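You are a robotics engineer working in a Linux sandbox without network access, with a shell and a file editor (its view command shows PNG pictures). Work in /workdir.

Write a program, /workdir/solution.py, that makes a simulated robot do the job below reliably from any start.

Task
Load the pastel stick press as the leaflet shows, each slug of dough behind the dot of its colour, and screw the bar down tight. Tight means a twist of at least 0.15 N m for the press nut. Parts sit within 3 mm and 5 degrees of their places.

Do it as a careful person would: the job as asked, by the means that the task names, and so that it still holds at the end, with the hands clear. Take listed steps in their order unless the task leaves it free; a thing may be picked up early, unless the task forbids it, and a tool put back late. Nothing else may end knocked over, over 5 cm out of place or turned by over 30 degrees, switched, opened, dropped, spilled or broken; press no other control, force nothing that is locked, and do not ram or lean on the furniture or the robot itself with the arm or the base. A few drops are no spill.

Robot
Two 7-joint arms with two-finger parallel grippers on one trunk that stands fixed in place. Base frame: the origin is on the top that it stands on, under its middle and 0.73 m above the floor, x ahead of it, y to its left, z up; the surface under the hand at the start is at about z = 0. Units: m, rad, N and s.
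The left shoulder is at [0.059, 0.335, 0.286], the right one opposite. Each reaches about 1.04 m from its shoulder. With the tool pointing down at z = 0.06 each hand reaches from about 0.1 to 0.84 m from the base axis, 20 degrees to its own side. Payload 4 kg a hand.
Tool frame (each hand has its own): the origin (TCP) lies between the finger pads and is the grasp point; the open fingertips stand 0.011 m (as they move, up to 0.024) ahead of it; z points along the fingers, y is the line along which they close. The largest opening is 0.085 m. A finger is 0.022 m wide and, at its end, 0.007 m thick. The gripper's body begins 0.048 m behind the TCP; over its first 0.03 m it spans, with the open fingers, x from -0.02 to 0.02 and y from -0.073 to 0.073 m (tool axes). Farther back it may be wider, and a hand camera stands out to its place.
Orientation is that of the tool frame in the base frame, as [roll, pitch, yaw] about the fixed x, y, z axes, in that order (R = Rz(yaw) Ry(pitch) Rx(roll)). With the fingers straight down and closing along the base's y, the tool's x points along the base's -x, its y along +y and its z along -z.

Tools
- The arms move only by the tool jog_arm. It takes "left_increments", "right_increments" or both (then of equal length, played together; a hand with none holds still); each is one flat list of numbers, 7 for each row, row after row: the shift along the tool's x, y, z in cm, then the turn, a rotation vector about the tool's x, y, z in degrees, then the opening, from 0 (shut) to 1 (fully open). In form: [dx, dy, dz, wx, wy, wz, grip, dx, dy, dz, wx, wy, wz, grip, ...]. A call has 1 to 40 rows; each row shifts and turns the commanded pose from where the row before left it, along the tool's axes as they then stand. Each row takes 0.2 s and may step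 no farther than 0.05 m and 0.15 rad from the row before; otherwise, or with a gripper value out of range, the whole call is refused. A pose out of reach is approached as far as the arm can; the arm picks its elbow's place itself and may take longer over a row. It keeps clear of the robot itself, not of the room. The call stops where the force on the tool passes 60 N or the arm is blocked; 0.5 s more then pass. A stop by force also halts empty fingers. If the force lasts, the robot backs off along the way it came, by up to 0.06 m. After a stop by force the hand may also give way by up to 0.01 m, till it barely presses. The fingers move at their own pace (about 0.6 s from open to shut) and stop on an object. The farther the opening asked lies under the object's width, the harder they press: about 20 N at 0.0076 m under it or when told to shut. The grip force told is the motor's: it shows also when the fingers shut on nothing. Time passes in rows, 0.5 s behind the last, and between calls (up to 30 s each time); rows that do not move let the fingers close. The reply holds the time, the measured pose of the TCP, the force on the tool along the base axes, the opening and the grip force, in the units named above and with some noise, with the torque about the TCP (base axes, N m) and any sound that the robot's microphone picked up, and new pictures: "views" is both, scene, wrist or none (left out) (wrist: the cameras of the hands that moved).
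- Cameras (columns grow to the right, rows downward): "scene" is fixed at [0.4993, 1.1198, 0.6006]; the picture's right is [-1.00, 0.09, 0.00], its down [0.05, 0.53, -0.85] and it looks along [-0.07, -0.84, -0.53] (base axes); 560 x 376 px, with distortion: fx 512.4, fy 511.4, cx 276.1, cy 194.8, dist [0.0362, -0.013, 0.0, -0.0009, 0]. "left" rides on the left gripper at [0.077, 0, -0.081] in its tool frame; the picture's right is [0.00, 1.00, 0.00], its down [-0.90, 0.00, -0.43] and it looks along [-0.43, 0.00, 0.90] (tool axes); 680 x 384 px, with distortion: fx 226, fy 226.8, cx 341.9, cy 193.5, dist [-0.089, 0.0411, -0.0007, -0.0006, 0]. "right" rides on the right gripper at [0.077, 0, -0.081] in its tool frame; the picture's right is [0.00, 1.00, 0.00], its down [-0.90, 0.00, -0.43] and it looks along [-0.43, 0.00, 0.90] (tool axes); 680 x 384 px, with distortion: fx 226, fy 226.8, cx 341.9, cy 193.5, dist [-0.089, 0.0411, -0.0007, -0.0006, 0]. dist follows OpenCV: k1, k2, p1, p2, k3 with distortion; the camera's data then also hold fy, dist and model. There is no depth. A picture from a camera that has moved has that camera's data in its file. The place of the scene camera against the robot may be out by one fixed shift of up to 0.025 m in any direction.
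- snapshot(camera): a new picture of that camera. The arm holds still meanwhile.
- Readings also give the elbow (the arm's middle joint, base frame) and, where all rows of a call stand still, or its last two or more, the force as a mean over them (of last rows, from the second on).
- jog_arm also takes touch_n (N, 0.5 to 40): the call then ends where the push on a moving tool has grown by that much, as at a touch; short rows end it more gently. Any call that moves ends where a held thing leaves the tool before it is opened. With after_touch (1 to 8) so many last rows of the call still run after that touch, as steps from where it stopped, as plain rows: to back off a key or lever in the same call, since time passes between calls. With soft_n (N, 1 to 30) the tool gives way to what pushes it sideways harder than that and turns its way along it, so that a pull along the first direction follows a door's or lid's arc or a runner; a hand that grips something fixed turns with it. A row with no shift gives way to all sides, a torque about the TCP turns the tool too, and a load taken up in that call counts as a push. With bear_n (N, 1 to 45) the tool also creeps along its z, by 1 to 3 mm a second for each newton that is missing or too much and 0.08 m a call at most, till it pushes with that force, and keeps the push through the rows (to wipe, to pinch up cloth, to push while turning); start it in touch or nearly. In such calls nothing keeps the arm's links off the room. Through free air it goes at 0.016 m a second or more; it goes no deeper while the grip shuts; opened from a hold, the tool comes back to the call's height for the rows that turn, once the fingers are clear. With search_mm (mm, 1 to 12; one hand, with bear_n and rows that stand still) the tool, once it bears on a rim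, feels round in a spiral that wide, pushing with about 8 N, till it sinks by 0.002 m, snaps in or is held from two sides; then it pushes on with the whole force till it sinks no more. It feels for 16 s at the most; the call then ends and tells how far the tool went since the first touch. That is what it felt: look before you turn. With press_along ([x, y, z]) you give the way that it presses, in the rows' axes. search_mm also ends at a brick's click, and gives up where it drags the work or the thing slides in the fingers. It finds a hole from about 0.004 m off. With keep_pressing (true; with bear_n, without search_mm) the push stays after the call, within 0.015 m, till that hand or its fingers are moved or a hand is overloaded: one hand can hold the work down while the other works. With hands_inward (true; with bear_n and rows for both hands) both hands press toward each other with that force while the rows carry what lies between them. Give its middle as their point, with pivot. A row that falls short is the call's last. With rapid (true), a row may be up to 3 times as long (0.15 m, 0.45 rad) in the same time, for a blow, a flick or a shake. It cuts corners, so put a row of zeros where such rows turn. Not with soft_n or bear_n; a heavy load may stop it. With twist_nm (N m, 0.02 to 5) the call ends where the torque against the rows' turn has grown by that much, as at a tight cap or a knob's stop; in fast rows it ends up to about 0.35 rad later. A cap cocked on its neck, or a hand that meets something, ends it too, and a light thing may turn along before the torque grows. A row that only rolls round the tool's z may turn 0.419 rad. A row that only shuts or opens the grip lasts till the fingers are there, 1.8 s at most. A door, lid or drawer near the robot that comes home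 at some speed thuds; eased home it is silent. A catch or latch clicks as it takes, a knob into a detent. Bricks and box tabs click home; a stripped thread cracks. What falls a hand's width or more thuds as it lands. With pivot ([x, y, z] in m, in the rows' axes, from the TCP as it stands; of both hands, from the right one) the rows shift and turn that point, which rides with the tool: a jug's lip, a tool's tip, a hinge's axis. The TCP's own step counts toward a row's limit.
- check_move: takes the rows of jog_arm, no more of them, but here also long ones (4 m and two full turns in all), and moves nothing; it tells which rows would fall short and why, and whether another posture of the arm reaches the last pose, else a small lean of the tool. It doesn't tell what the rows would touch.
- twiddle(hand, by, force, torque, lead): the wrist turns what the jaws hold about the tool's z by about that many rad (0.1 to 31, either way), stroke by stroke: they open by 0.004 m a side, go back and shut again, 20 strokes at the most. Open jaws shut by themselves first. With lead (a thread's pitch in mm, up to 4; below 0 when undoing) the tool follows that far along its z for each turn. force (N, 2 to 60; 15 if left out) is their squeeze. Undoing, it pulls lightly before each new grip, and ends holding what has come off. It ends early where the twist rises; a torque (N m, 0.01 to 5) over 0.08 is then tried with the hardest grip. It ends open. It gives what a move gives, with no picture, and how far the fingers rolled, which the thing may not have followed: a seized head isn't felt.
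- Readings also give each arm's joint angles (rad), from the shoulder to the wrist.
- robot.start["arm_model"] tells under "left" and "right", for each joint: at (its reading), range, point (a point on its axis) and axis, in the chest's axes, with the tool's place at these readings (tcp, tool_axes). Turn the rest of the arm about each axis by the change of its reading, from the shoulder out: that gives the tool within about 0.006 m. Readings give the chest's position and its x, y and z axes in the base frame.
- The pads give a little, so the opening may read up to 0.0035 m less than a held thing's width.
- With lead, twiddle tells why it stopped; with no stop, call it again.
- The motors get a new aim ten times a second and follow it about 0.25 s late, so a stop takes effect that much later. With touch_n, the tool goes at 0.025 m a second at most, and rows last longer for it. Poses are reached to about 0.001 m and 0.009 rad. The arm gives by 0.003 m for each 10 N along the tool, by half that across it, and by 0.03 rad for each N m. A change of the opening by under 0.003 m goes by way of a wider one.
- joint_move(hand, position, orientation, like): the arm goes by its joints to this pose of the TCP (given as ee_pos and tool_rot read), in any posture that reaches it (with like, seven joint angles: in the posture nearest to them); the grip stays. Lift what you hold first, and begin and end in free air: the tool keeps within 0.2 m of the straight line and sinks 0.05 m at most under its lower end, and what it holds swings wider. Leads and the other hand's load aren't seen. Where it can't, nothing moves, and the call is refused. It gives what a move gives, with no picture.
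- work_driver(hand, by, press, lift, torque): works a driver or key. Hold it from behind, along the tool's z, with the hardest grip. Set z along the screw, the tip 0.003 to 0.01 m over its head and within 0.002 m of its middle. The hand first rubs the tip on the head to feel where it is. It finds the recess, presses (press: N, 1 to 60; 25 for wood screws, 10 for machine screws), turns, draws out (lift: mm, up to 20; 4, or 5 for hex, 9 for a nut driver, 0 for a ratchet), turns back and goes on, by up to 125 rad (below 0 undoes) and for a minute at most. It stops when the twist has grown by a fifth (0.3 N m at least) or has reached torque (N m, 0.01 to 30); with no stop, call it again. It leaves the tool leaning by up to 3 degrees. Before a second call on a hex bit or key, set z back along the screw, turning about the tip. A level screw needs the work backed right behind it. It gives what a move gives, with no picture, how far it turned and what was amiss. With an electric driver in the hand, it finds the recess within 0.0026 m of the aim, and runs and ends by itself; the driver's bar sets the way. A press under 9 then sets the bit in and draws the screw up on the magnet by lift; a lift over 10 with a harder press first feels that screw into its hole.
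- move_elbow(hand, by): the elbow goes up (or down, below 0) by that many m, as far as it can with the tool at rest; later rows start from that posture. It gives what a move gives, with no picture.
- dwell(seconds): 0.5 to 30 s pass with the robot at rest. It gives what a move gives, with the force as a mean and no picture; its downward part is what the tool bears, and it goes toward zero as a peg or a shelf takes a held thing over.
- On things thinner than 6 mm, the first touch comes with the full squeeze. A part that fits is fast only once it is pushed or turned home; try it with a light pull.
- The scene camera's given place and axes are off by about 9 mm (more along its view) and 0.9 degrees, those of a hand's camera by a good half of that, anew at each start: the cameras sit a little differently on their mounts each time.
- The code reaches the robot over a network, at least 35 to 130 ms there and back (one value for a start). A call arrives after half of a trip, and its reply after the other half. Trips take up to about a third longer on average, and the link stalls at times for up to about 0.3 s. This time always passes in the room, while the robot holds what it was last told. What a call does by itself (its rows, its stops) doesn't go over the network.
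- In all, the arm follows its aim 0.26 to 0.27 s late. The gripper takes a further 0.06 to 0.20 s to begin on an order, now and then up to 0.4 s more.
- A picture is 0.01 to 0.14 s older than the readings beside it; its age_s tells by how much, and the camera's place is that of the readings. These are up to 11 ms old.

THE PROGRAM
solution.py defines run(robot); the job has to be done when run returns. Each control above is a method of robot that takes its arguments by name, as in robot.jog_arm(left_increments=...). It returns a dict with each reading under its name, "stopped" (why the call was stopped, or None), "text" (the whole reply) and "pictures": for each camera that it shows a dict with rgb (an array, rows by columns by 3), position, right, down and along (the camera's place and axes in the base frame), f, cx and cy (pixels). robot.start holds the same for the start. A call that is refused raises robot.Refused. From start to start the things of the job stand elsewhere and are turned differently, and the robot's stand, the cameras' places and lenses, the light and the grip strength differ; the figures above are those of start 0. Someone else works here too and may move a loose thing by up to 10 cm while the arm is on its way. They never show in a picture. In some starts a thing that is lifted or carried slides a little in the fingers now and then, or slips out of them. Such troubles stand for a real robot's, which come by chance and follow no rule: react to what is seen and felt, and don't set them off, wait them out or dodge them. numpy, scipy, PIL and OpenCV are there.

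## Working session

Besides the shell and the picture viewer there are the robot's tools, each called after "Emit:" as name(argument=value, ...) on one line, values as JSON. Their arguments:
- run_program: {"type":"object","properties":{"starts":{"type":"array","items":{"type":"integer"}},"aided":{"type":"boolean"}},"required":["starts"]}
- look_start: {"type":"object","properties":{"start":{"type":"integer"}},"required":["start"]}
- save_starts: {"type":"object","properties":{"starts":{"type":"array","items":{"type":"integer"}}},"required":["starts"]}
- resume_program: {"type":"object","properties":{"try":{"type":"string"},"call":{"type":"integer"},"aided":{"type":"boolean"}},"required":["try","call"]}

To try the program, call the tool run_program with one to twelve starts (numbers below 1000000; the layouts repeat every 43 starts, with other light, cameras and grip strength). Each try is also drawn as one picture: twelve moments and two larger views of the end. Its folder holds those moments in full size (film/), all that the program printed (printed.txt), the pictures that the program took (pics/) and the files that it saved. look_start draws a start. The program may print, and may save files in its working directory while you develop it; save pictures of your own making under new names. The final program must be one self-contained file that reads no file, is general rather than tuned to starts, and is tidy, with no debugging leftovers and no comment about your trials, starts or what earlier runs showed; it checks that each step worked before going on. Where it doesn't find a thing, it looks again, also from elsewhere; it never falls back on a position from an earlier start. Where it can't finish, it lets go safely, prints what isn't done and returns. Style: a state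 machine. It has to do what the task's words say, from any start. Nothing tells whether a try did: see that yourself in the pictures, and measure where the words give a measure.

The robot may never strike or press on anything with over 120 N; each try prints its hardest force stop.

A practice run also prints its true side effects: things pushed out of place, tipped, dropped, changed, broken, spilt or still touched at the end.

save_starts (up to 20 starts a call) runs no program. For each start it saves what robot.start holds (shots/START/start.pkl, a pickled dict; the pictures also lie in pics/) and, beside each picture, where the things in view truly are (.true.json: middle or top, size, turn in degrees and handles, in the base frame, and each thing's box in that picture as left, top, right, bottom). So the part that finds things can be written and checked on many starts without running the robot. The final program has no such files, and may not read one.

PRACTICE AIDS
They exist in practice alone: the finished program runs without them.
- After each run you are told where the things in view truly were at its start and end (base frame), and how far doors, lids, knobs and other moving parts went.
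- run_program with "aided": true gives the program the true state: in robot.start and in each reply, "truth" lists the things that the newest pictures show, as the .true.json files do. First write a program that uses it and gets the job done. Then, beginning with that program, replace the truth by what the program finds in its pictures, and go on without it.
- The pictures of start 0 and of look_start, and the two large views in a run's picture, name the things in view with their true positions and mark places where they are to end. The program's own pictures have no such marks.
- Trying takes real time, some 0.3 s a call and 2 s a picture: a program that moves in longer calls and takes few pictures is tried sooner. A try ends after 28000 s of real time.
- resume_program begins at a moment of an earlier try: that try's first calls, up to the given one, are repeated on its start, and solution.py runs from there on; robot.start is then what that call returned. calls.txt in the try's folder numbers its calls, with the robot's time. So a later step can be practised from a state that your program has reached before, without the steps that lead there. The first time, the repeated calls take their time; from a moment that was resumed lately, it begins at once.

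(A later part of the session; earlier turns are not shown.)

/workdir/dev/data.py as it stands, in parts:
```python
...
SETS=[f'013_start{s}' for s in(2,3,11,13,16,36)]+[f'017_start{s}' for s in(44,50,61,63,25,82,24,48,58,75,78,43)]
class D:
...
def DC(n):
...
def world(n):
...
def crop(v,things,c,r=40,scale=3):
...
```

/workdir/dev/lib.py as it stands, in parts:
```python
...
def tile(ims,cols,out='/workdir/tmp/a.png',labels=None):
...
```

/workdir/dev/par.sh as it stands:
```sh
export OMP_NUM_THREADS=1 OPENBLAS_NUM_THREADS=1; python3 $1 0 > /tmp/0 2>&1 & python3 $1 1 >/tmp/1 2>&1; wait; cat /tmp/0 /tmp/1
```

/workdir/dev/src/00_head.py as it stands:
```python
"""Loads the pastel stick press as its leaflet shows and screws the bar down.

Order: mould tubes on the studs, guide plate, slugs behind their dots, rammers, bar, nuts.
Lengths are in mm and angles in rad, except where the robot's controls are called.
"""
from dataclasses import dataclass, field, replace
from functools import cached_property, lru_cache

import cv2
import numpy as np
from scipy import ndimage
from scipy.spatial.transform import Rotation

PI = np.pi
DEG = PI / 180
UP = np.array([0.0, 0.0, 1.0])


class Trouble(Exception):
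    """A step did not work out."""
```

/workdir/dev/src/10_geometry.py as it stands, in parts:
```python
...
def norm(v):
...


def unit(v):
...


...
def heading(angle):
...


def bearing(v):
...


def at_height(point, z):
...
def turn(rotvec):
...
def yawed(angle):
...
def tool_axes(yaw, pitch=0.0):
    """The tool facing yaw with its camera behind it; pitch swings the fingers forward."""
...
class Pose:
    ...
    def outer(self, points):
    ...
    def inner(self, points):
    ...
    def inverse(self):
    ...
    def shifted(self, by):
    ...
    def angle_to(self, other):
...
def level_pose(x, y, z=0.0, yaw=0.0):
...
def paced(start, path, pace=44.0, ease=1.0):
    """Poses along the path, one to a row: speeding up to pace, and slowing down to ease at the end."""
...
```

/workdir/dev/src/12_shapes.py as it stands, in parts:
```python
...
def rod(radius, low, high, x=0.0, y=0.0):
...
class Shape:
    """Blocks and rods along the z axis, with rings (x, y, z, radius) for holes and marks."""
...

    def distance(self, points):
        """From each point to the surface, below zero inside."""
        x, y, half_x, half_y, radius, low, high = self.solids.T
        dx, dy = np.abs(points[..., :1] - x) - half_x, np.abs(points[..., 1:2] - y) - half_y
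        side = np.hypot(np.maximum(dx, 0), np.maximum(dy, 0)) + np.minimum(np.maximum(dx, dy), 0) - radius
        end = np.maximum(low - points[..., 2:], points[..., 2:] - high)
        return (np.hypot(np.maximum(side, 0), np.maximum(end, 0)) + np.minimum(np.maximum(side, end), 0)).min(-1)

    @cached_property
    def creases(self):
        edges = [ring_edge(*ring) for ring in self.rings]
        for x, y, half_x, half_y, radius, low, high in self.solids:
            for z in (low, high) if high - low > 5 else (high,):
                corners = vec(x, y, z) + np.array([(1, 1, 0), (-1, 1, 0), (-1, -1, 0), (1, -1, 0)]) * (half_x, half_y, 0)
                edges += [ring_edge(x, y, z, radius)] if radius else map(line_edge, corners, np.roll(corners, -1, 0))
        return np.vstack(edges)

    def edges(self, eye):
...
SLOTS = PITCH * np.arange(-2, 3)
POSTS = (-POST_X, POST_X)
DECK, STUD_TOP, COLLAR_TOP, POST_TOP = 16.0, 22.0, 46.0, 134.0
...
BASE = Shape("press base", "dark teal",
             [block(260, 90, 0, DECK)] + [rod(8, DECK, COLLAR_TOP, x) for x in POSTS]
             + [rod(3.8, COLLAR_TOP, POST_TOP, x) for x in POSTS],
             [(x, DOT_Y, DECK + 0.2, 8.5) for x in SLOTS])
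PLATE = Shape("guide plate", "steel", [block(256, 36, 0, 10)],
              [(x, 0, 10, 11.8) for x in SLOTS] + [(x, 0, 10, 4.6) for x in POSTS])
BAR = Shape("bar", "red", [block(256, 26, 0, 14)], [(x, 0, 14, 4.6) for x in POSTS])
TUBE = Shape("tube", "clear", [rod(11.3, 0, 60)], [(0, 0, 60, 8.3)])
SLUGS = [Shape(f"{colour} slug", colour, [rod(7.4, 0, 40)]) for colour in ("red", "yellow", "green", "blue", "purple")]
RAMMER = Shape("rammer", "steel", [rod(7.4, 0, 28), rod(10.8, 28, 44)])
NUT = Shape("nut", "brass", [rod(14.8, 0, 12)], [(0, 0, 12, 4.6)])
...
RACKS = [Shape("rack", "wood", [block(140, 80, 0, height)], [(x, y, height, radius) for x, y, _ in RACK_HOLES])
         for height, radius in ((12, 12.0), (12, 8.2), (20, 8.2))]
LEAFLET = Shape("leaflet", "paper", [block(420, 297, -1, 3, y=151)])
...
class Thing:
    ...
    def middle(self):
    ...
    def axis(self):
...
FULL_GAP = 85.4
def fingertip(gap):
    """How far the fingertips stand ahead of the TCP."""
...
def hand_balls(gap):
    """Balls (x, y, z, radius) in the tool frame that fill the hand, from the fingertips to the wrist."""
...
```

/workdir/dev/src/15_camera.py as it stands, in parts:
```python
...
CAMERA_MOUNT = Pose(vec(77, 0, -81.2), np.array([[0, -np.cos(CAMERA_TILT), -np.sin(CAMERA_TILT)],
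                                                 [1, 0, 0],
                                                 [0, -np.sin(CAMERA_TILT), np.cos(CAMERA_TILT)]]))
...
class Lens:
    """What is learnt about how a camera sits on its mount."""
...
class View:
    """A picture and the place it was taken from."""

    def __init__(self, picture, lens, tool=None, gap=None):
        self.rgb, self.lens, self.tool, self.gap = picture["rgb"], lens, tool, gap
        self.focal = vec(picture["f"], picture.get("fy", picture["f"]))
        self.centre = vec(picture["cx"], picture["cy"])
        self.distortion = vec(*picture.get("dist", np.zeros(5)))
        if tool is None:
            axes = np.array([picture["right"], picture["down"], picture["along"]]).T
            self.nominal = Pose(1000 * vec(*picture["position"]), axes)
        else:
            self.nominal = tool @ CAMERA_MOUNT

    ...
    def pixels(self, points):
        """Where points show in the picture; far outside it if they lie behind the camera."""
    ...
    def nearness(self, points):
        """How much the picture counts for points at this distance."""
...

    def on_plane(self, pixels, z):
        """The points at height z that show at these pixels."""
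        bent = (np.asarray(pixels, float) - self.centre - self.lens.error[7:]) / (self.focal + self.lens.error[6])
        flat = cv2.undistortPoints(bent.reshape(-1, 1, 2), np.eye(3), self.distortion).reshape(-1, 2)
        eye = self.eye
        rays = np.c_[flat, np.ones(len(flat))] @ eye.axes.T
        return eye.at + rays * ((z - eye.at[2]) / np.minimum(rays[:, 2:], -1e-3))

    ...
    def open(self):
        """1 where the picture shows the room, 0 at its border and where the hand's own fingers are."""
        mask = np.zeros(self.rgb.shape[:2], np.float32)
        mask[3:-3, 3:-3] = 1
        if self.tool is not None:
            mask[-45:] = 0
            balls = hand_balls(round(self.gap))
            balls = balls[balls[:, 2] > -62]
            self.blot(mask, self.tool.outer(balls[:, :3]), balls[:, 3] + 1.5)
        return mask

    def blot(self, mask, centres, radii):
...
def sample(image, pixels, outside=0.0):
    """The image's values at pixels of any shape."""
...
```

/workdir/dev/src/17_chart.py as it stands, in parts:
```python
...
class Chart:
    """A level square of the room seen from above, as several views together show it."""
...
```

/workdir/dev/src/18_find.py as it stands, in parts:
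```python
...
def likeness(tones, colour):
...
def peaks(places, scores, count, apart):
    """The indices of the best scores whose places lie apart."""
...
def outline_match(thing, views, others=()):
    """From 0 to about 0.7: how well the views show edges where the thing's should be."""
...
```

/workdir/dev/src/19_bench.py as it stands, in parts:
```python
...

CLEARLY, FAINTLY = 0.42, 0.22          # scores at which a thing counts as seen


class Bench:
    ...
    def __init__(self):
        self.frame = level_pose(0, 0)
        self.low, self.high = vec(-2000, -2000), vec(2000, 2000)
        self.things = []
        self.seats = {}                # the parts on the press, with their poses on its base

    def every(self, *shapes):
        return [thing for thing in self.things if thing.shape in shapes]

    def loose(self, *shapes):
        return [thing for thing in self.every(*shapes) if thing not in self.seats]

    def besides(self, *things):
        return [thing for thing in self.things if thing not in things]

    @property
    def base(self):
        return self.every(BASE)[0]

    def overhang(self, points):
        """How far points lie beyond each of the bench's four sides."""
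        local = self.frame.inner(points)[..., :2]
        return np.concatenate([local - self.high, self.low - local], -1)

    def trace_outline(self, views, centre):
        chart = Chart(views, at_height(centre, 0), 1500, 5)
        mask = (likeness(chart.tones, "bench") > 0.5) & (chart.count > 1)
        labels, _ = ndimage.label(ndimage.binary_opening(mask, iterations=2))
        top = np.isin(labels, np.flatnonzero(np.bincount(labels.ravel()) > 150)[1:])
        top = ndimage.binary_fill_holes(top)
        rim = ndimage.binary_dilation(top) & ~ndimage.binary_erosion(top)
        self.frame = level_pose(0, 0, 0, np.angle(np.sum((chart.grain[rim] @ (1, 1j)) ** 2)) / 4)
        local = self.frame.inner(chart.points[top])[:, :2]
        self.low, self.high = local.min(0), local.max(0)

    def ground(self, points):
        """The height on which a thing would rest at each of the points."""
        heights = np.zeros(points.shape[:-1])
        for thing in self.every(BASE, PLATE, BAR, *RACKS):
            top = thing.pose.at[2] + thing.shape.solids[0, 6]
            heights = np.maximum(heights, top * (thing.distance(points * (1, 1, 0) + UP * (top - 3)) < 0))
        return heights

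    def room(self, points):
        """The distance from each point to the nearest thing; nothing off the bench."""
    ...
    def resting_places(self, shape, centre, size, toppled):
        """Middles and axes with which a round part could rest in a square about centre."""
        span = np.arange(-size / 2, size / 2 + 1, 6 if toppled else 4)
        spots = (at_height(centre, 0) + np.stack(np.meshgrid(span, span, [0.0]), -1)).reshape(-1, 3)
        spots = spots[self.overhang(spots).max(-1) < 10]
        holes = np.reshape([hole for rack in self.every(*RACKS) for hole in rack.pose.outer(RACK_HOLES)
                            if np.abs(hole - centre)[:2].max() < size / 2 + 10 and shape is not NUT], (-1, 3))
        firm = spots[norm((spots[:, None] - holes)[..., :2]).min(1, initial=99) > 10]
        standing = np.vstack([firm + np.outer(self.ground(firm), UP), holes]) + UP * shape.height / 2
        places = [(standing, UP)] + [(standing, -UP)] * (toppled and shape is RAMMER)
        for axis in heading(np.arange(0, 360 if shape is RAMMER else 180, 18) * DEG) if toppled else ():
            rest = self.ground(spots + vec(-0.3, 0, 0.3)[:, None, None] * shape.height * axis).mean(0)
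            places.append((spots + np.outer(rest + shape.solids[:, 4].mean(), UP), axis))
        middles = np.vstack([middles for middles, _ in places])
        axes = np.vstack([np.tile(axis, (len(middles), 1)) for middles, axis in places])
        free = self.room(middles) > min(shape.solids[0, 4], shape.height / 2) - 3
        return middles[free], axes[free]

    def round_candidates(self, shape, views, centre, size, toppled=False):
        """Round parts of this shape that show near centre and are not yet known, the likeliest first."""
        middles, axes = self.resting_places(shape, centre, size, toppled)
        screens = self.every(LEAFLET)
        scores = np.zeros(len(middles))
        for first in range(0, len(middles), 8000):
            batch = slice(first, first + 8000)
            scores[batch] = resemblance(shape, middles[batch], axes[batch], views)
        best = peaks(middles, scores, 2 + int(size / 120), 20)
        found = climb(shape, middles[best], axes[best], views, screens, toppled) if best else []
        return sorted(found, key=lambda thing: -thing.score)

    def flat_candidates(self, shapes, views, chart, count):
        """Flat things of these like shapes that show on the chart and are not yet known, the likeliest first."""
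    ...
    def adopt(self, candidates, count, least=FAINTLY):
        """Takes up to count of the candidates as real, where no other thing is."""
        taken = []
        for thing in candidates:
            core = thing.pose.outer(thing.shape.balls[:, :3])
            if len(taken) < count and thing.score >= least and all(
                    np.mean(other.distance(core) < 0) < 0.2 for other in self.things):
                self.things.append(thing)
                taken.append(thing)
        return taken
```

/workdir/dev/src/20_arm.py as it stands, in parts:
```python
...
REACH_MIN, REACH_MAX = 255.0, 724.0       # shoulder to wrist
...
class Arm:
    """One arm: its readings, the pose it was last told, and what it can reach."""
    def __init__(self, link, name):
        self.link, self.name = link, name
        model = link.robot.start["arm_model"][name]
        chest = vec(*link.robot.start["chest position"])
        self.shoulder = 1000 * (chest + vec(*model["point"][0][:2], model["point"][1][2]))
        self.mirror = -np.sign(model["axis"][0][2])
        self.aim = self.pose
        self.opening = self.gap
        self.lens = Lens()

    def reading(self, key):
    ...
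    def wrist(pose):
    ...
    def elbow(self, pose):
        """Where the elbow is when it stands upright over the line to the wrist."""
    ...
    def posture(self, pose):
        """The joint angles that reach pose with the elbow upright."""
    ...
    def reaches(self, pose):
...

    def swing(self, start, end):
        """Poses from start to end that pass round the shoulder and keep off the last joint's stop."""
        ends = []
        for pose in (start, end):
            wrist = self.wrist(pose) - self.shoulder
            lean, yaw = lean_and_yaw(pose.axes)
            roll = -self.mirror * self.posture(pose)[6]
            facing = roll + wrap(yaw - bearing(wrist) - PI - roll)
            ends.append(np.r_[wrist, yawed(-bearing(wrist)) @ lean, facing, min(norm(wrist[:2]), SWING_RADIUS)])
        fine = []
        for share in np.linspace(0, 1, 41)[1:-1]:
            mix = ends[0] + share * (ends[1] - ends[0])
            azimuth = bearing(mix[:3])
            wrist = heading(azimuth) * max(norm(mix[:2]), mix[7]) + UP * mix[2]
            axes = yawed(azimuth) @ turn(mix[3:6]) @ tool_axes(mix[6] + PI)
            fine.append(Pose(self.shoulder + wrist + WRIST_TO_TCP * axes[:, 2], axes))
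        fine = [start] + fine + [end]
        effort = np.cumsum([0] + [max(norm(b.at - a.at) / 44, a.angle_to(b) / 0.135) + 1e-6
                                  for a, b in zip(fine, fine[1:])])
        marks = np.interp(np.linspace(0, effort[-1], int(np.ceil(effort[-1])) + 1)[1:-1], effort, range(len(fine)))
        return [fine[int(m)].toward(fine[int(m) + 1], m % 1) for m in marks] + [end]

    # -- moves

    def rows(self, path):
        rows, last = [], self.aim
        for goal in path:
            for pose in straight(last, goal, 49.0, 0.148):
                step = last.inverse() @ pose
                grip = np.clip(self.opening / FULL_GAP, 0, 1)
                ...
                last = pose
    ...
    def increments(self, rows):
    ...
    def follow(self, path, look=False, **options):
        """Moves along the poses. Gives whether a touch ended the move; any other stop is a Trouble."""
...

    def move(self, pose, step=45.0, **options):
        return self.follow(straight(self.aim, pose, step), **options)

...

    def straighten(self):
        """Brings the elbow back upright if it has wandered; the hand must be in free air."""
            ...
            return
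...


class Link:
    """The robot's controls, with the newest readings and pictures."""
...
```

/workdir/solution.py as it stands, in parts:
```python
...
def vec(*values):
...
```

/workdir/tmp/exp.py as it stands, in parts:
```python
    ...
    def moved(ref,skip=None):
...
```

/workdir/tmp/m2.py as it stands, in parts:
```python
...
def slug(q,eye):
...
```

View /workdir/tmp/a.png

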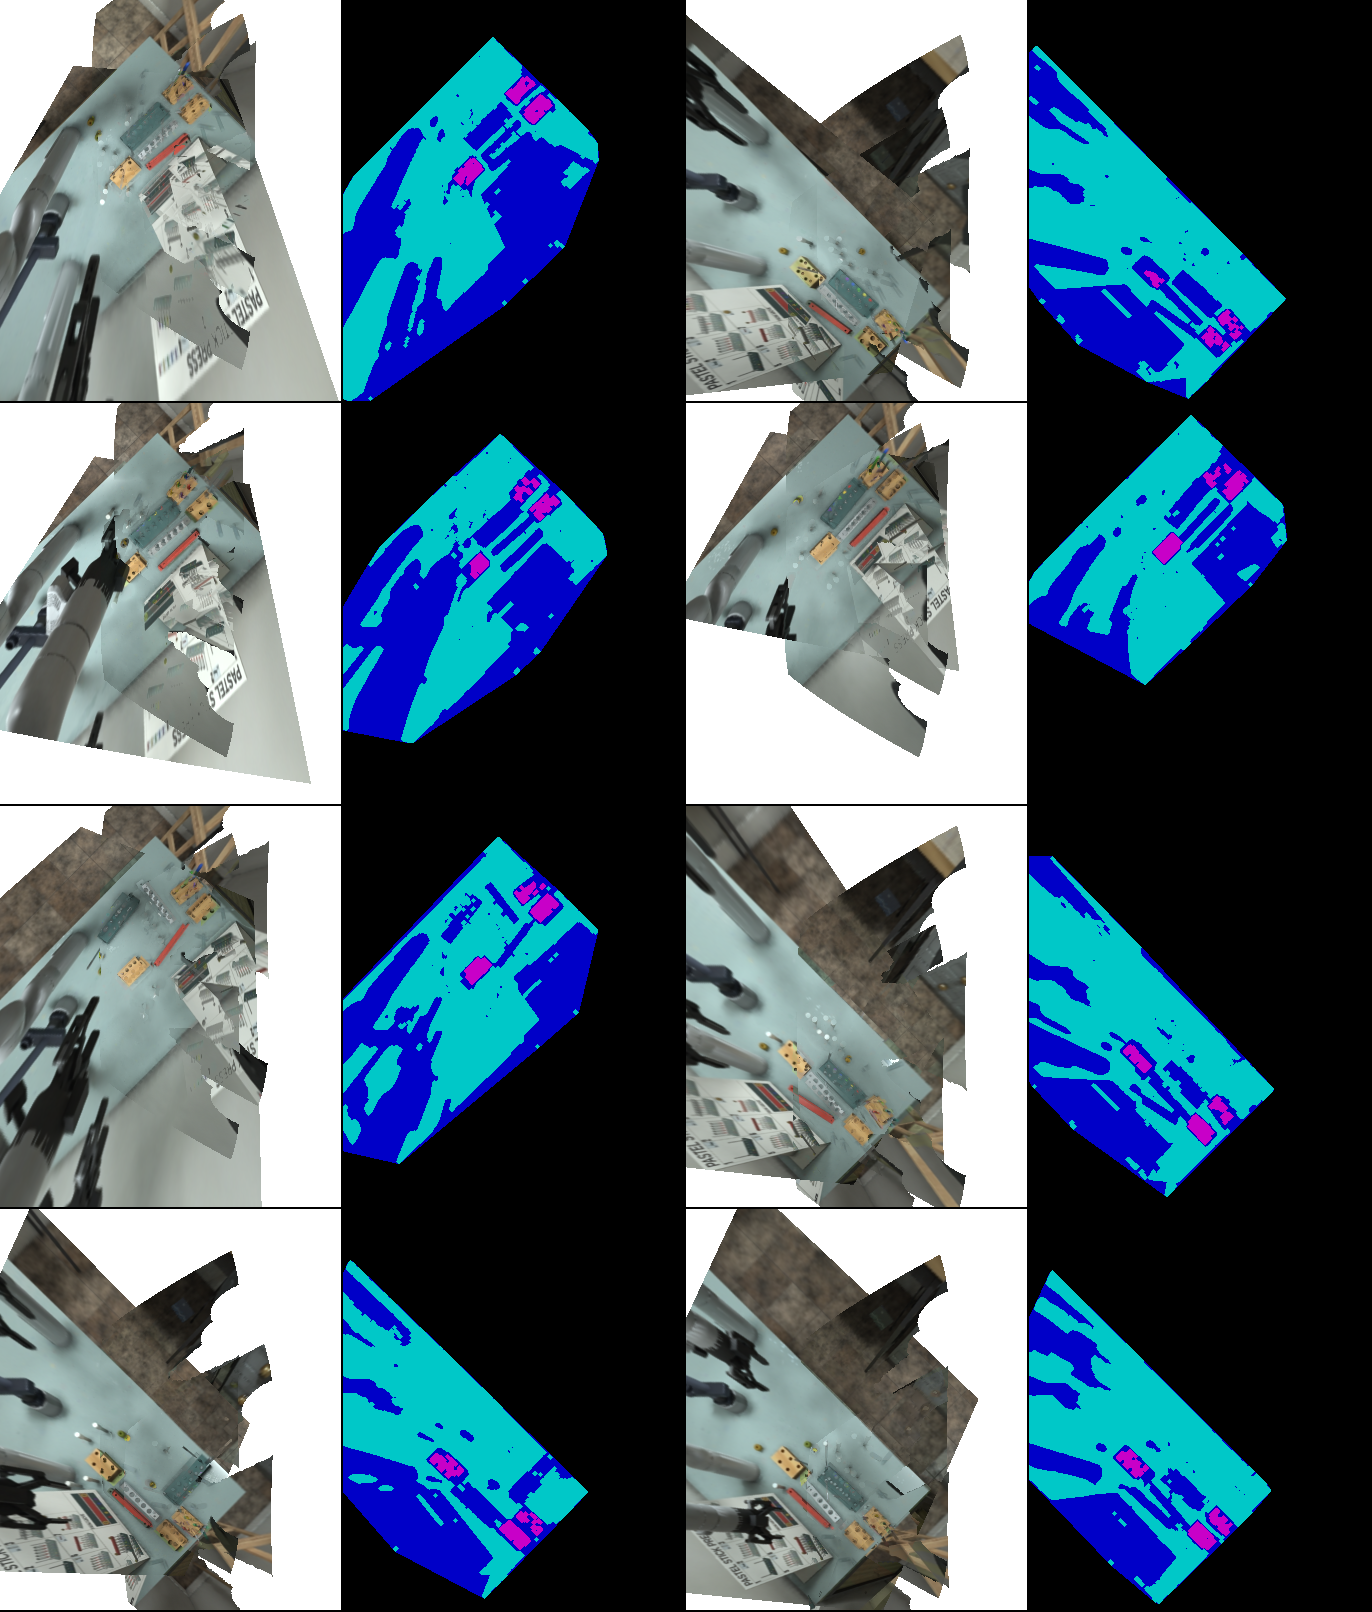

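```bash
cd /workdir && python3 - <<'E'
p='/workdir/dev/src/00_head.py';s=open(p).read()
s=s.replace("from dataclasses import dataclass, field, replace\n","from collections import Counter\nfrom copy import copy\nfrom dataclasses import dataclass, field\nfrom enum import Enum, auto\n")
open(p,'w').write(s)

p='/workdir/dev/src/15_camera.py';s=open(p).read()
s=s.replace('''tool=None, gap=None):
        self.rgb, self.lens, self.tool, self.gap = picture["rgb"], lens, tool, gap
''','''tool=None, gap=None, load=None):
        self.picture, self.lens, self.tool, self.gap, self.load = picture, lens, tool, gap, load
        self.rgb = picture["rgb"]
''').replace('''    @property
    def eye(self):''','''    def renewed(self):
        """The same view, worked out afresh with what is now known of the lens."""
        return View(self.picture, self.lens, self.tool, self.gap, self.load)

    def taken_from(self, tool):
        """The view as if the hand had stood elsewhere."""
        other = copy(self)
        other.open, other.nominal = self.open, tool @ CAMERA_MOUNT
        return other

    @property
    def eye(self):''').replace('''    def on_plane(self''','''    def cover(self, points):
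        return sample(self.open, self.pixels(points)) * self.nearness(points)

    def on_plane(self''')
a=s.index("    def on_plane");b=s.index("    @cached_property\n    def open");s=s[:a]+s[b:]
a=s.index("            self.blot(");b=s.index("    @cached_property\n    def smooth")
s=s[:a]+'''            if self.load:
                balls = np.vstack([balls, self.load.balls + (0, 0, 0, 1.5)])
            centres = self.tool.outer(balls[:, :3])
            sizes = (balls[:, 3] + 1.5) * self.focal[0] / np.maximum(self.eye.inner(centres)[:, 2], 25)
            for pixel, size in zip(self.pixels(centres), sizes):
                cv2.circle(mask, np.rint(pixel).astype(int).tolist(), int(size + 1.5), 0, -1)
        return mask

'''+s[b:]
s=s.replace("where the hand's own fingers are.","where the hand and its load are.").rstrip()+"\n\n\n"
open(p,'w').write(s)

p='/workdir/dev/src/12_shapes.py';s=open(p).read()
s=s.replace('''    def distance(self, points):
        return self.shape''','''    @property
    def balls(self):
        return np.c_[self.pose.outer(self.shape.balls[:, :3]), self.shape.balls[:, 3]]

    def distance(self, points):
        return self.shape''')
open(p,'w').write(s)

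p='/workdir/dev/src/19_bench.py';s=open(p).read()
s=s.replace("core = thing.pose.outer(thing.shape.balls[:, :3])","core = thing.balls[:, :3]")
s=s.replace('''CLEARLY, FAINTLY = 0.42, 0.22          # scores at which a thing counts as seen
''','''CLEARLY, FAINTLY = 0.43, 0.24          # scores at which a thing counts as seen
FLAT_STOCK = [([BASE], 1), ([LEAFLET], 1), ([PLATE], 1), ([BAR], 1), (RACKS, 3)]
ROUND_STOCK = [(slug, 1) for slug in SLUGS] + [(NUT, 2), (RAMMER, 5), (TUBE, 5)]
''')
s=s.replace('''on its base
''','''on its base
        self.phantoms = []             # places where a closer look showed nothing
''')
s=s.replace('''    def trace_outline(self, views, centre):
        chart = Chart(views, at_height(centre, 0), 1500, 5)
        mask = (likeness(chart.tones, "bench") > 0.5) & (chart.count > 1)
        labels, _ = ndimage.label(ndimage.binary_opening(mask, iterations=2))
        top = np.isin(labels, np.flatnonzero(np.bincount(labels.ravel()) > 150)[1:])
        top = ndimage.binary_fill_holes(top)
''','''    def trace_outline(self, views):
        """Finds the bench's sides, and gives the middle of the racks on it."""
        chart = Chart(views, vec(400, 0, 0), 2000, 5)
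        labels, _ = ndimage.label(ndimage.binary_opening(likeness(chart.tones, "bench") > 0.5, iterations=2))
        top = ndimage.binary_fill_holes(np.isin(labels, np.flatnonzero(np.bincount(labels.ravel()) > 400)[1:]))
        if not top.any():
            raise Trouble("the bench is not in view")
''').replace('''local.min(0), local.max(0)
''','''local.min(0), local.max(0)
        wood = ndimage.binary_opening(likeness(chart.tones, "wood") > 0.5, iterations=2)
        wood &= self.overhang(chart.points).max(-1) < -20
        return chart.points[wood if wood.any() else top].mean(0)

    def spots(self, centre, size, step):
        """Points on the bench top in a square about centre."""
        span = np.arange(-size / 2, size / 2 + 1, step)
        spots = (at_height(centre, 0) + np.stack(np.meshgrid(span, span, [0.0]), -1)).reshape(-1, 3)
        return spots[self.overhang(spots).max(-1) < 10]
''')
a=s.index("        span = np.arange(-size / 2, size / 2 + 1, 6 if");b=s.index("        holes = np.re")
s=s[:a]+"        spots = self.spots(centre, size, 6 if toppled else 4)\n"+s[b:]
s=s.replace('''        best = peaks(middles''','''        for phantom in self.phantoms:
            scores[norm(middles - phantom) < 15] *= 0.8
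        best = peaks(middles''')
s=s.replace('''if best else []
''','''if best else []
        for thing in found if size > 300 else ():
            thing.score *= 0.8 ** sum(norm(thing.middle - phantom) < 15 for phantom in self.phantoms)
''')
s=s.rstrip()+'''

    def take_stock(self, views, centre, size):
        """Looks in a square about centre for every thing that is not known."""
        chart = Chart(views, at_height(centre, 12), size, 3)
        for shapes, count in FLAT_STOCK:
            if missing := count - len(self.every(*shapes)):
                self.adopt(self.flat_candidates(shapes, views, chart, count + 2), missing, 0.33)
        for shape, count in ROUND_STOCK:
            candidates = []
            for toppled, least in ((False, CLEARLY), (True, FAINTLY)):
                if missing := count - len(self.every(shape)):
                    candidates += self.round_candidates(shape, views, centre, size, toppled)
                    self.adopt(sorted(candidates, key=lambda thing: -thing.score), missing, least)

    def refind(self, thing, views, least=FAINTLY):
        """Measures a loose thing again, also if it has been moved. Gives whether it was seen."""
        self.things.remove(thing)
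        candidates = []
        if thing.shape.round:
            for size, toppled in ((32, not thing.upright), (240, False), (240, True)):
                if not any(candidate.score > CLEARLY for candidate in candidates):
                    candidates += [candidate for candidate in self.round_candidates(thing.shape, views, thing.middle, size, toppled)
                                   if size < 100 or candidate.score > CLEARLY + 0.07 * toppled]
        else:
            candidates = [copy(thing)]
            fit(candidates, views, self.things)
            candidates[0].score = outline_match(candidates[0], views, self.things)
            if candidates[0].score < CLEARLY:
                candidates += self.flat_candidates([thing.shape], views, Chart(views, at_height(thing.middle, 12), 520), 2)
        best = max(candidates, key=lambda candidate: candidate.score, default=None)
        if best is None or best.score < least:
            return False
        fit([best], views, self.things, LEVEL_PLAY if best.upright else LOOSE_PLAY, reach=3)
        thing.pose, thing.score = best.pose, best.score
        self.things.append(thing)
        for part, seat in self.seats.items() if thing.shape is BASE else ():
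            part.pose = thing.pose @ seat
        return True


'''
open(p,'w').write(s)

p='/workdir/dev/src/20_arm.py';s=open(p).read()
s=s.replace('''        self.lens = Lens()
''','''        self.lens, self.calibrated = Lens(), False
        self.load = None               # what the hand holds, in the tool frame
''')
a=s.index("        fine = [start] + fine + [end]");b=s.index("    # -- moves")
s=s[:a]+"        return fine + [end]\n\n"+s[b:]
s=s.replace("np.linspace(0, 1, 41)[1:-1]","np.linspace(0, 1, 3 + int(norm(end.at - start.at) / 15 + 8 * abs(ends[1][6] - ends[0][6])))[1:-1]")
s=s.replace('''    # -- moves
''','''    def balls(self, poses, gap, load=None):
        """For each pose, the centres of balls that fill the arm, the hand and its load; and their radii."""
        hand = hand_balls(round(gap))
        hand = hand + np.outer(np.clip(-0.06 * hand[:, 2], 0, 8), (0, 0, 0, 1))
        hand = np.vstack([hand, load.balls]) if load else hand
        centres = [np.vstack([pose.outer(hand[:, :3]), np.linspace([self.wrist(pose), self.shoulder], self.elbow(pose), 7)[1:].reshape(-1, 3)])
                   for pose in poses]
        return np.array(centres), np.r_[hand[:, 3], np.full(12, 50.0)]

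    # -- moves
''')
a=s.index("    def move(self");b=s.index("    def straighten")
s=s[:a]+'''    def move(self, pose, pace=44.0, ease=2.0, **options):
        return self.follow(paced(self.aim, [pose], pace, min(pace, ease)), **options)

    def can_move(self, pose):
        reply = self.link.robot.check_move(**self.increments(self.rows([pose])))
        return not any("fall short" in key for key in reply)

    def set_opening(self, gap):
        self.opening = gap
        self.follow([self.aim] * 2)

    def view(self):
        """The picture that came with the last move, or a new one."""
        if self.name not in self.link.pictures:
            self.follow([self.aim], look=True)
        return View(self.link.pictures[self.name], self.lens, self.pose, self.gap, copy(self.load))

'''+s[b:]
open(p,'w').write(s.rstrip()+"\n\n\n")
E
cat > dev/src/25_plan.py <<'E'
# ---------------------------------------------------------------- the steps of the leaflet, and how to take them

@dataclass(frozen=True)
class Step:
    """One part to go onto the press. Heights are those of the part's foot."""
    name: str
    shape: Shape
    x: float
    mouth: float       # where it first meets the press
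    release: float     # where the hand lets go
    seat: float        # where it comes to rest


RAMMER_SEAT = STUD_TOP + SLUGS[0].height
BAR_SEAT = RAMMER_SEAT + RAMMER.height
TUBE_TOP, NUT_START, NUT_SEAT = DECK + TUBE.height, POST_TOP - 6, BAR_SEAT + BAR.height
STEPS = ([Step(f"tube {i + 1}", TUBE, x, STUD_TOP, DECK, DECK) for i, x in enumerate(SLOTS)]
         + [Step(PLATE.name, PLATE, 0, POST_TOP, COLLAR_TOP, COLLAR_TOP)]
         + [Step(slug.name, slug, x, TUBE_TOP, TUBE_TOP - 15, STUD_TOP) for slug, x in zip(SLUGS, SLOTS)]
         + [Step(f"rammer {i + 1}", RAMMER, x, TUBE_TOP, RAMMER_SEAT, RAMMER_SEAT) for i, x in enumerate(SLOTS)]
         + [Step(BAR.name, BAR, 0, POST_TOP, BAR_SEAT, BAR_SEAT)]
         + [Step(f"nut {i + 1}", NUT, x, POST_TOP, NUT_START, NUT_START) for i, x in enumerate(POSTS)])

BITES = {TUBE: 24.0, PLATE: 8.0, RAMMER: 17.0, BAR: 11.5, NUT: 9.5, **dict.fromkeys(SLUGS, 14.0)}    # fingers' overlap
PITCHES = vec(0, -12, 12, -24, 24, -35, 35, -45, 45) * DEG
SPINS = np.arange(0, 360, 15) * DEG
AMPLE = 30.0                           # more clearance than this is not worked out
PEDESTAL = Shape("pedestal", "", [rod(48, 0, 200)])
TRUNK = Thing(Shape("trunk", "", [rod(55, 0, 650)]), level_pose(0, 0))


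@dataclass
class Plan:
    """How one part is to be picked up and where it is to be put."""
    arm: Arm
    grasp: Pose
    load: Thing        # the part in the tool frame
    width: float
    opening: float
    cost: float
    goal: Pose = None  # of the part
    staged: bool = False


class Planner:
    """Chooses grasps, ways and viewpoints that are in reach and clear of all that is known."""

    def __init__(self, bench, arms):
        self.bench, self.arms = bench, arms
        self.shunned = []              # poses of the hand that have given trouble

    def clearance(self, arm, poses, gap, load=None, ignore=(), alone=False):
        """For each pose, how far the arm and its load keep from all else; alone leaves out the other arm."""
        centres, radii = arm.balls(poses, gap, load)
        radii = np.broadcast_to(radii, centres.shape[:2])
        room = (self.leeway() - self.bench.overhang(centres)).min(-1)
        room[:, -12:] = np.inf
        room[centres[..., 2] < radii + 0.5] = 0
        body = [TRUNK] + [Thing(PEDESTAL, level_pose(*each.shoulder[:2])) for each in self.arms]
        for thing in self.bench.besides(*ignore) + body:
            near = norm(centres - thing.middle) < thing.shape.extent + radii + AMPLE
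            room[near] = np.minimum(room[near], thing.distance(centres[near]))
        for other in () if alone else set(self.arms) - {arm}:
            (places,), sizes = other.balls([other.aim], other.gap)
            bulky = radii > 15
            apart = norm(centres[bulky][:, None] - places) - sizes - 25
            room[bulky] = np.minimum(room[bulky], apart.min(1))
        return np.minimum((room - radii).min(1), AMPLE)

    def leeway(self):
        """How far a hand may pass beyond each side of the bench: not at all on the side behind the leaflet."""
        sides = heading(bearing(self.bench.frame.axes[:, 0]) + np.arange(4) * PI / 2)
        for leaflet in self.bench.every(LEAFLET):
            return np.where(sides @ leaflet.axis < -0.6, 0.0, 130.0)
        return np.full(4, 30.0)

    def dislike(self, pose):
        return sum(15 for bad in self.shunned if norm(bad.at - pose.at) < 40 and bad.angle_to(pose) < 0.45)

    # -- grasps

    def grasps(self, arm, part, pitch):
        """The ways in which this arm can pick the part up with this pitch of the fingers."""
        shape, bite = part.shape, BITES[part.shape]
        upended = Pose(UP * shape.height, turn(vec(PI, 0, 0)))
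        options = []
        for end in (0, 1):
            frame = part.pose @ upended if end else part.pose
            if frame.axes[2, 2] < (0.5 if end and shape is RAMMER else -0.4):
                continue
            width = 2 * shape.solids[0, 4] if end and shape is RAMMER else shape.width
            for spin, x in [(spin, 0) for spin in SPINS] if shape.round else [(s, x) for s in (0, PI) for x in range(-45, 46, 15)]:
                axes = tool_axes(spin, pitch)
                grasp = frame @ Pose(vec(x, 0, shape.height - bite + 8) - (fingertip(width) - 8) * axes[:, 2], axes)
                corners = grasp.outer(np.array([(a, b * (width / 2 + 7), fingertip(width)) for a in (-11, 11) for b in (-1, 1)]))
                floor = min(self.bench.ground(corners).max(), part.middle[2] - 6) if shape.round else 0.0
                lift = max(0.0, floor + 2 - corners[:, 2].min())
                grasp = grasp.shifted(UP * lift)
                if lift < 9 and grasp.axes[2, 2] < -0.5 and arm.reaches(grasp) and arm.reaches(grasp.shifted(UP * 100)):
                    load = Thing(shape, grasp.inverse() @ (part.pose if shape is RAMMER else frame))
                    cost = abs(pitch) / DEG / 5 + abs(x) / 10 + lift / 2 + self.dislike(grasp) + self.strain(arm, grasp)
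                    options.append((grasp, load, width, cost + 0.8 * arm.aim.angle_to(grasp)))
        plans = []
        for spare in (12.0, 7.0, 3.5) if options else ():
            opening = options[0][2] + 2 * spare
            rooms = self.clearance(arm, [option[0] for option in options], opening, ignore=[part], alone=True)
            plans += [Plan(arm, grasp, load, width, opening, cost + 30 / min(room, spare))
                      for (grasp, load, width, cost), room in zip(options, rooms) if room > 1]
        return plans

    @staticmethod
    def strain(arm, pose):
        """Grows as a pose nears the limits of the arm."""
        span, joints = norm(arm.wrist(pose) - arm.shoulder), np.abs(arm.posture(pose))
        return max(0, span - 690, 290 - span) / 8 + 8 * max(0, joints[6] - 2.4) + 2 * joints[4]

    def puttings(self, plan, goal, ignore):
        """The turns of the goal in which the hand can put its load there, each with its cost."""
        goals = [Pose(goal.at, yawed(spin) @ goal.axes) for spin in (SPINS if plan.load.shape.round else (0, PI))]
        options = [(goal, goal @ plan.load.pose.inverse()) for goal in goals]
        options = [(goal, pose) for goal, pose in options if pose.axes[2, 2] < -0.5 and plan.arm.reaches(pose)
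                   and plan.arm.reaches(Pose(at_height(pose.at, 185), pose.axes))]
        rooms = self.clearance(plan.arm, [pose for _, pose in options], plan.width + 10, None, ignore, True) if options else []
        return [(goal, pose, 30 / min(room, 10) + self.dislike(pose) + self.strain(plan.arm, pose)
                 + 2 * abs(pose.axes[:, 1] @ self.bench.base.pose.axes[:, 0]))
                for (goal, pose), room in zip(options, rooms) if room > 1]

    def transfer(self, part, goals, arms):
        """The best plan to bring the part to one of the goals, or None."""
        best = None
        for rank, arm in enumerate(arms):
            for pitch in PITCHES:
                if best and best.cost < 25 * rank + abs(pitch) / DEG / 5 + 6:
                    break
                for plan in sorted(self.grasps(arm, part, pitch), key=lambda plan: plan.cost)[:1 if part.upright else 6]:
                    roll = arm.posture(plan.grasp)[6]
                    for goal, pose, cost in (option for goal in goals for option in self.puttings(plan, goal, [part])):
                        cost += plan.cost + 25 * rank + 0.2 * abs(arm.posture(pose)[6] - roll)
                        if not best or cost < best.cost:
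                            best = Plan(arm, plan.grasp, plan.load, plan.width, plan.opening, cost, goal)
        return best

    def free_spots(self, near):
        """A few clear places on the bench, in easy reach of the working arm."""
        spots = self.bench.spots(near, 900, 20)
        span = norm((spots - self.arms[0].shoulder)[:, :2])
        merit = np.minimum(self.bench.room(spots + UP * 8), 75) - norm(spots - near) / 20
        merit *= (span > 290) & (span < 620) & (self.bench.overhang(spots).max(-1) < -70) & (norm(spots) > 200)
        return spots[peaks(spots, merit, 5, 80)]

    def plan(self, part, step):
        """Straight onto the press where that is possible; else to a place on the bench from which it will be."""
        plan = None
        if part.upright or not part.shape.round:
            plan = self.transfer(part, [self.bench.base.pose @ level_pose(step.x, 0, step.release)], self.arms)
        if not plan and part.shape.round:
            headlong = part.shape is RAMMER and part.axis[2] < -0.5
            rest = Pose(UP * 16, turn(vec(PI / 2, 0, 0))) if headlong else level_pose(0, 0)
            plan = self.transfer(part, [rest.shifted(spot) for spot in self.free_spots(part.middle)], self.arms)
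            if plan:
                plan.staged = True
        if not plan:
            raise Trouble(f"no hand can bring the {part.shape.name} to the press")
        return plan

    def nut_grip(self, nut):
        """The arm and the pose with which to turn a nut."""
        options = []
        for rank, arm in enumerate(self.arms):
            at = nut.pose.at + UP * (NUT.height - BITES[NUT] + 1 + fingertip(NUT.width))
            pose = Pose(at, tool_axes(bearing(at - arm.shoulder) + PI))
            span = norm(arm.wrist(pose.shifted(UP * 15)) - arm.shoulder)
            options.append((max(span - REACH_MAX, REACH_MIN - span, 0) + rank + self.dislike(pose), arm, pose))
        return min(options, key=lambda option: option[0])[1:]

    # -- ways

    def route(self, arm, goal):
        """The lowest clear way from where the hand is to the goal."""
        start, ways = arm.aim, []
        gap = max(arm.gap, arm.opening)
        enough = min(14, self.clearance(arm, [start, goal], gap, arm.load).min() - 1)
        hanging = 25 if not arm.load else 25 + arm.load.shape.height - BITES[arm.load.shape]
        for height in hanging + vec(80, 110, 150, 190, 240, 300, 360):
            ends = [Pose(at_height(pose.at, max(height, pose.at[2])), pose.axes) for pose in (start, goal)]
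            way = [arm.drawn_in(pose) for pose in [ends[0], *arm.swing(*ends)]]
            room = self.clearance(arm, way, gap, arm.load).min()
            if room >= enough:
                return way + [goal]
            ways.append((room, way))
        room, way = max(ways, key=lambda option: option[0])
        if room < 2:
            raise Trouble(f"the {arm.name} hand has no clear way")
        return way + [goal]

    def parking(self, arm, away_from):
        """A pose high over the bench, out of the way."""
        poses = [Pose(at_height(arm.shoulder + 250 * heading(azimuth), 470), tool_axes(azimuth + PI))
                 for azimuth in np.arange(-90, 91, 10) * DEG]
        rooms = self.clearance(arm, poses, FULL_GAP, alone=True)
        return max(zip(poses, rooms), key=lambda option: norm(option[0].at - away_from) + 30 * option[1])[0]

    # -- viewpoints

    def stations(self, arm, camera, spots, count, taken=()):
        """Poses high over the bench that together show the spots best, away from the views already taken."""
        poses = [Pose(at_height(arm.shoulder + radius * heading(azimuth), 325), tool_axes(azimuth + roll))
                 for radius in (290, 400, 510, 620) for azimuth in np.arange(-PI / 2, PI / 2, 90 / radius)
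                 for roll in vec(35, 90, 180, 270, 325) * DEG]
        poses = [pose for pose, room in zip(poses, self.clearance(arm, poses, FULL_GAP)) if room > 15]
        cameras = [camera.taken_from(pose) for pose in poses]
        covers, eyes = np.array([each.cover(spots) for each in cameras]), np.array([each.eye.at for each in cameras])
        fresh = np.prod([np.where(norm(eyes - view.eye.at) < 30, 0.6, 1) for view in taken], 0) * np.ones(len(poses))
        chosen, total = [], 1.0
        for _ in range(min(count, len(poses))):
            best = np.argmax(fresh * (covers / total ** 2).sum(1))
            chosen.append(poses[best])
            total = total + covers[best]
            fresh *= np.minimum(norm(eyes - eyes[best]) / 150, 1)
        tour = [arm.aim]
        while chosen:
            here = arm.posture(tour[-1])
            tour.append(chosen.pop(np.argmin([norm(arm.posture(pose) - here) for pose in chosen])))
        return tour[1:]

    def viewpoints(self, arm, target, axes, sights):
        """Poses with about these axes that show the target from close by, along each (sideways, forward) sight."""
        chosen = []
        for sideways, forward in sights:
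            options = []
            for distance in (175, 215, 260, 320):
                for share in (1, 0.6, 0.25):
                    for pitch in (0, -0.3, 0.3):
                        leaning = axes @ turn(vec(0, pitch, 0))
                        sight = unit(vec(-np.tan(forward * DEG), np.tan(share * sideways * DEG), 1))
                        pose = Pose(target - leaning @ (CAMERA_MOUNT.at + distance * sight), leaning)
                        if pose.at[2] > 105 and leaning[2, 2] < -0.6 and arm.reaches(pose):
                            options.append((distance / 100 + 2 * (1 - share) + 2 * abs(pitch) + self.dislike(pose), pose))
            poses = [pose for _, pose in sorted(options, key=lambda option: option[0])]
            rooms = self.clearance(arm, poses, arm.opening, arm.load) if poses else []
            chosen += [pose for pose, room in zip(poses, rooms) if room > 14][:1]
        return chosen


E
python3 - <<'E'
p='/workdir/dev/src/20_arm.py';s=open(p).read()
s=s.replace('''    def swing(self''','''    def drawn_in(self, pose):
        """The pose, shifted level toward the shoulder as far as is needed to reach it."""
        span = self.wrist(pose) - self.shoulder
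        excess = norm(span[:2]) - np.sqrt(REACH_MAX ** 2 - span[2] ** 2)
        return pose.shifted(-max(excess, 0) * heading(bearing(span)))

    def swing(self''')
open(p,'w').write(s)
E
cat > tmp/p.py <<'E'
import sys;sys.path.insert(0,'dev')
from data import *
class R: pass
for n in SETS[int(sys.argv[1])::2]:
    d=D(n);b=world(n);r=R();r.start=d.start;L=Link(r);arms=[Arm(L,k) for k in(d.arm,{'left':'right','right':'left'}[d.arm])];pl=Planner(b,arms);t=time.time();o=[]
    arms[1].aim=pl.parking(arms[1],b.base.middle)
    for st in STEPS:
        part=b.loose(st.shape)[0]
        try:
            p=pl.plan(part,st);v=pl.viewpoints(p.arm,part.middle,p.grasp.axes,[(-36,8),(36,8),(0,33)])
            o.append(f"{st.name[0]}{'' if p.arm is arms[0] else '*'}{'S'*p.staged}{round(np.arcsin(p.grasp.axes[2,0])/DEG)}/{p.cost:.0f}{'' if len(v)==3 else '!'*(3-len(v))}")
        except Trouble as e: o.append(st.name+' FAIL')
        b.seats[part]=level_pose(st.x,0,st.seat);part.pose=b.base.pose@b.seats[part]
    print(n[9:],arms[1].aim.at[:2].round(),*o,[pl.nut_grip(x)[0].name[0] for x in b.every(NUT)],round(time.time()-t))
E
sh dev/par.sh tmp/p.py
```

```text
2 [295. 245.] t12/11 t0/6 t0/7 t0/6 t0/6 g0/8 r-12/10 y0/6 g-12/9 b-24/13 p0/7 r0/6 r0/6 r0/6 r0/6 r0/6 b0/8 n-24/15 n0/6 ['r', 'r'] 2
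11 [ 277. -205.] t0/7 t0/7 t0/7 t-12/10 t-12/12 g0/8 r0/6 y0/6 g0/6 b0/6 p0/6 r0/6 r-24/14 r-24/13 r-24/14 r0/6 b0/7 n0/7 n0/6 ['l', 'l'] 2
16 [295. 244.] t0/6 t0/7 t0/7 t0/6 t0/6 g0/17 r0/6 y0/7 g0/7 b0/6 p0/6 r0/8 r0/6 r0/7 r-24/15 r0/6 b0/10 n0/9 n0/6 ['r', 'r'] 2
44 [ 295. -245.] t0/10 t0/8 t0/7 t0/6 t0/6 g0/11 r0/8 y0/6 g0/6 b0/6 p0/6 r-35/17 r-12/12 r0/6 r-12/10 r0/6 b0/7 n-12/15 n-12/14 ['l', 'l'] 3
61 [ 277. -205.] t0/6 t-24/12 tube 3 FAIL t-12/9 t0/6 g0/8 r-12/9 y0/7 g0/6 b-12/9 p0/6 r-12/10 r0/6 r0/7 r0/7 r0/6 b0/8 n0/6 n-35/17 ['l', 'l'] 2
25 [ 295. -244.] t0/6 t0/6 t0/6 t0/6 t0/6 g0/8 r0/6 y0/7 g0/6 b0/6 p0/6 r0/7 r0/6 r-24/15 r-12/13 rammer 5 FAIL b0/7 n0/7 n-35/18 ['l', 'l'] 3
24 [ 295. -244.] t0/7 t0/6 t0/10 t-12/11 t-24/12 g0/10 r0/6 y0/6 g0/8 b-12/9 p-12/12 r0/6 r0/7 r0/8 r-12/10 r-12/12 b0/7 n-24/14 n-24/15 ['l', 'r'] 4
58 [295. 245.] t0/6 t0/6 t24/17 t0/6 t-12/9 g0/13 r-12/10 y0/7 g-12/9 b-24/13 p0/7 r0/6 r-24/13 r0/8 r0/7 r0/6 b0/8 n0/6 n-12/13 ['r', 'r'] 2
78 [ 295. -244.] t0/6 t0/6 t0/6 t12/11 t0/7 g0/6 r0/6 y0/6 g0/6 b0/6 p0/6 r-24/14 r-24/15 r-12/13 r0/8 r0/11 b0/8 n0/6 n0/6 ['l', 'l'] 2
3 [295. 245.] t-24/14 t-12/10 t12/10 t0/6 t0/6 g0/9 r-12/10 y0/7! g-12/9 b-24/13 p0/7 r0/7 r0/6 r-35/17 r0/7 r0/7 b0/8 n-12/14 n0/7 ['r', 'r'] 3
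13 [ 295. -245.] t0/6 t0/6 t0/6 t-24/14 t0/6 g0/13 r0/6 y0/6 g0/6 b0/7 p0/6 r0/7 r0/9 r-12/11 r0/6 r0/6 b0/7 n0/7 n-24/17 ['l', 'l'] 2
36 [295. 244.] t0/6 t0/6 t0/6 t0/7 t0/6 g0/11 r0/6 y0/6 g0/6 b0/6 p0/6 r0/6 r-12/11 r0/6 r-24/14 r-45/36 b0/8 n0/6 n0/6 ['r', 'r'] 2
50 [ 295. -244.] t0/6 t0/6 t0/6 t0/7 t-24/12 g0/8 r-12/9 y0/7 g0/6 b-12/9 p0/6 r0/6 r-24/13 r0/6 r0/6 r-12/10 b0/7 n-12/11 n0/7 ['l', 'l'] 2
63 [ 276. -205.] t0/6 t0/6 t0/6 t0/7 t0/7 g0/10 r0/6 y0/7 g0/6 b0/8 p0/6 r0/7 r0/6 rammer 3 FAIL r0/9 r0/6 b0/7 n0/6 n-12/12 ['l', 'l'] 2
82 [295. 244.] t0/6 t0/7 t0/8 t0/6 t0/6 g0/12 r0/6 y0/6 g0/6 b0/7 p0/6 r0/7 r-35/17 r-24/16 r0/7 r0/6 b0/8 n0/6 n0/10 ['r', 'r'] 2
48 [277. 205.] t-12/9 t0/6 t0/6 t-12/9 t0/6 g0/8 r-12/9 y0/6 g-12/9 b-24/13 p0/6 r12/15 r-24/14 r0/8 r-24/15 r0/6 b0/8 n12/11 n0/6 ['r', 'r'] 2
75 [ 295. -244.] t0/6 t0/6 t0/6 t-24/13 t0/8 g0/13 r-12/9 y0/7 g0/6 b-12/9 p0/6 r0/10 r0/6 r0/6 r-12/10 r-12/10 b0/7 n0/6 n-12/11 ['l', 'l'] 2
43 [ 295. -244.] t0/6 t0/6 t0/6 t-12/9 t0/6 g0/8 r0/6 y0/6 g0/6 b0/6 p0/6 r0/6 r0/6 r0/7 r-24/13 r-12/11 b0/7 n-35/17 n-35/18 ['l', 'l'] 2
```

```bash
cd /workdir && cat > tmp/p2.py <<'E'
import sys;sys.path.insert(0,'dev')
from data import *
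class R: pass
ims=[]
for n,sh,k in(('017_start61',TUBE,2),('017_start63',RAMMER,2)):
    d=DC(n);b=world(n);r=R();r.start=d.start;L=Link(r);arms=[Arm(L,k) for k in(d.arm,{'left':'right','right':'left'}[d.arm])];pl=Planner(b,arms)
    x=b.loose(sh)[k];print(x.middle,norm((x.middle-arms[0].shoulder)[:2]),b.overhang(x.middle),sorted((round(t.distance(x.middle)),t.shape.name) for t in b.besides(x))[:3],b.every(LEAFLET)[0].pose.inner(x.middle),[len(pl.grasps(arms[0],x,p)) for p in PITCHES])
    ims+=[crop(v,[x],x.middle,100,2) for v in sorted(d.survey,key=lambda v:-v.cover(x.middle))[:3]]
tile(ims,3)
E
python3 tmp/p2.py
```

```text
[863.66 515.23  30.  ] 824.7325441581322 [  -72.01  -559.67 -1118.86  -241.46] [(46, 'leaflet'), (49, 'tube'), (109, 'tube')] [-251.35   42.91  -21.03] [0, 0, 0, 0, 0, 0, 0, 0, 0]
[926. 238.  22.] 870.951482040858 [ -173.61  -801.2  -1005.25   -11.83] [(190, 'leaflet'), (289, 'tube'), (297, 'rammer')] [-153.23  113.37 -191.08] [0, 0, 0, 0, 0, 0, 0, 0, 0]
```

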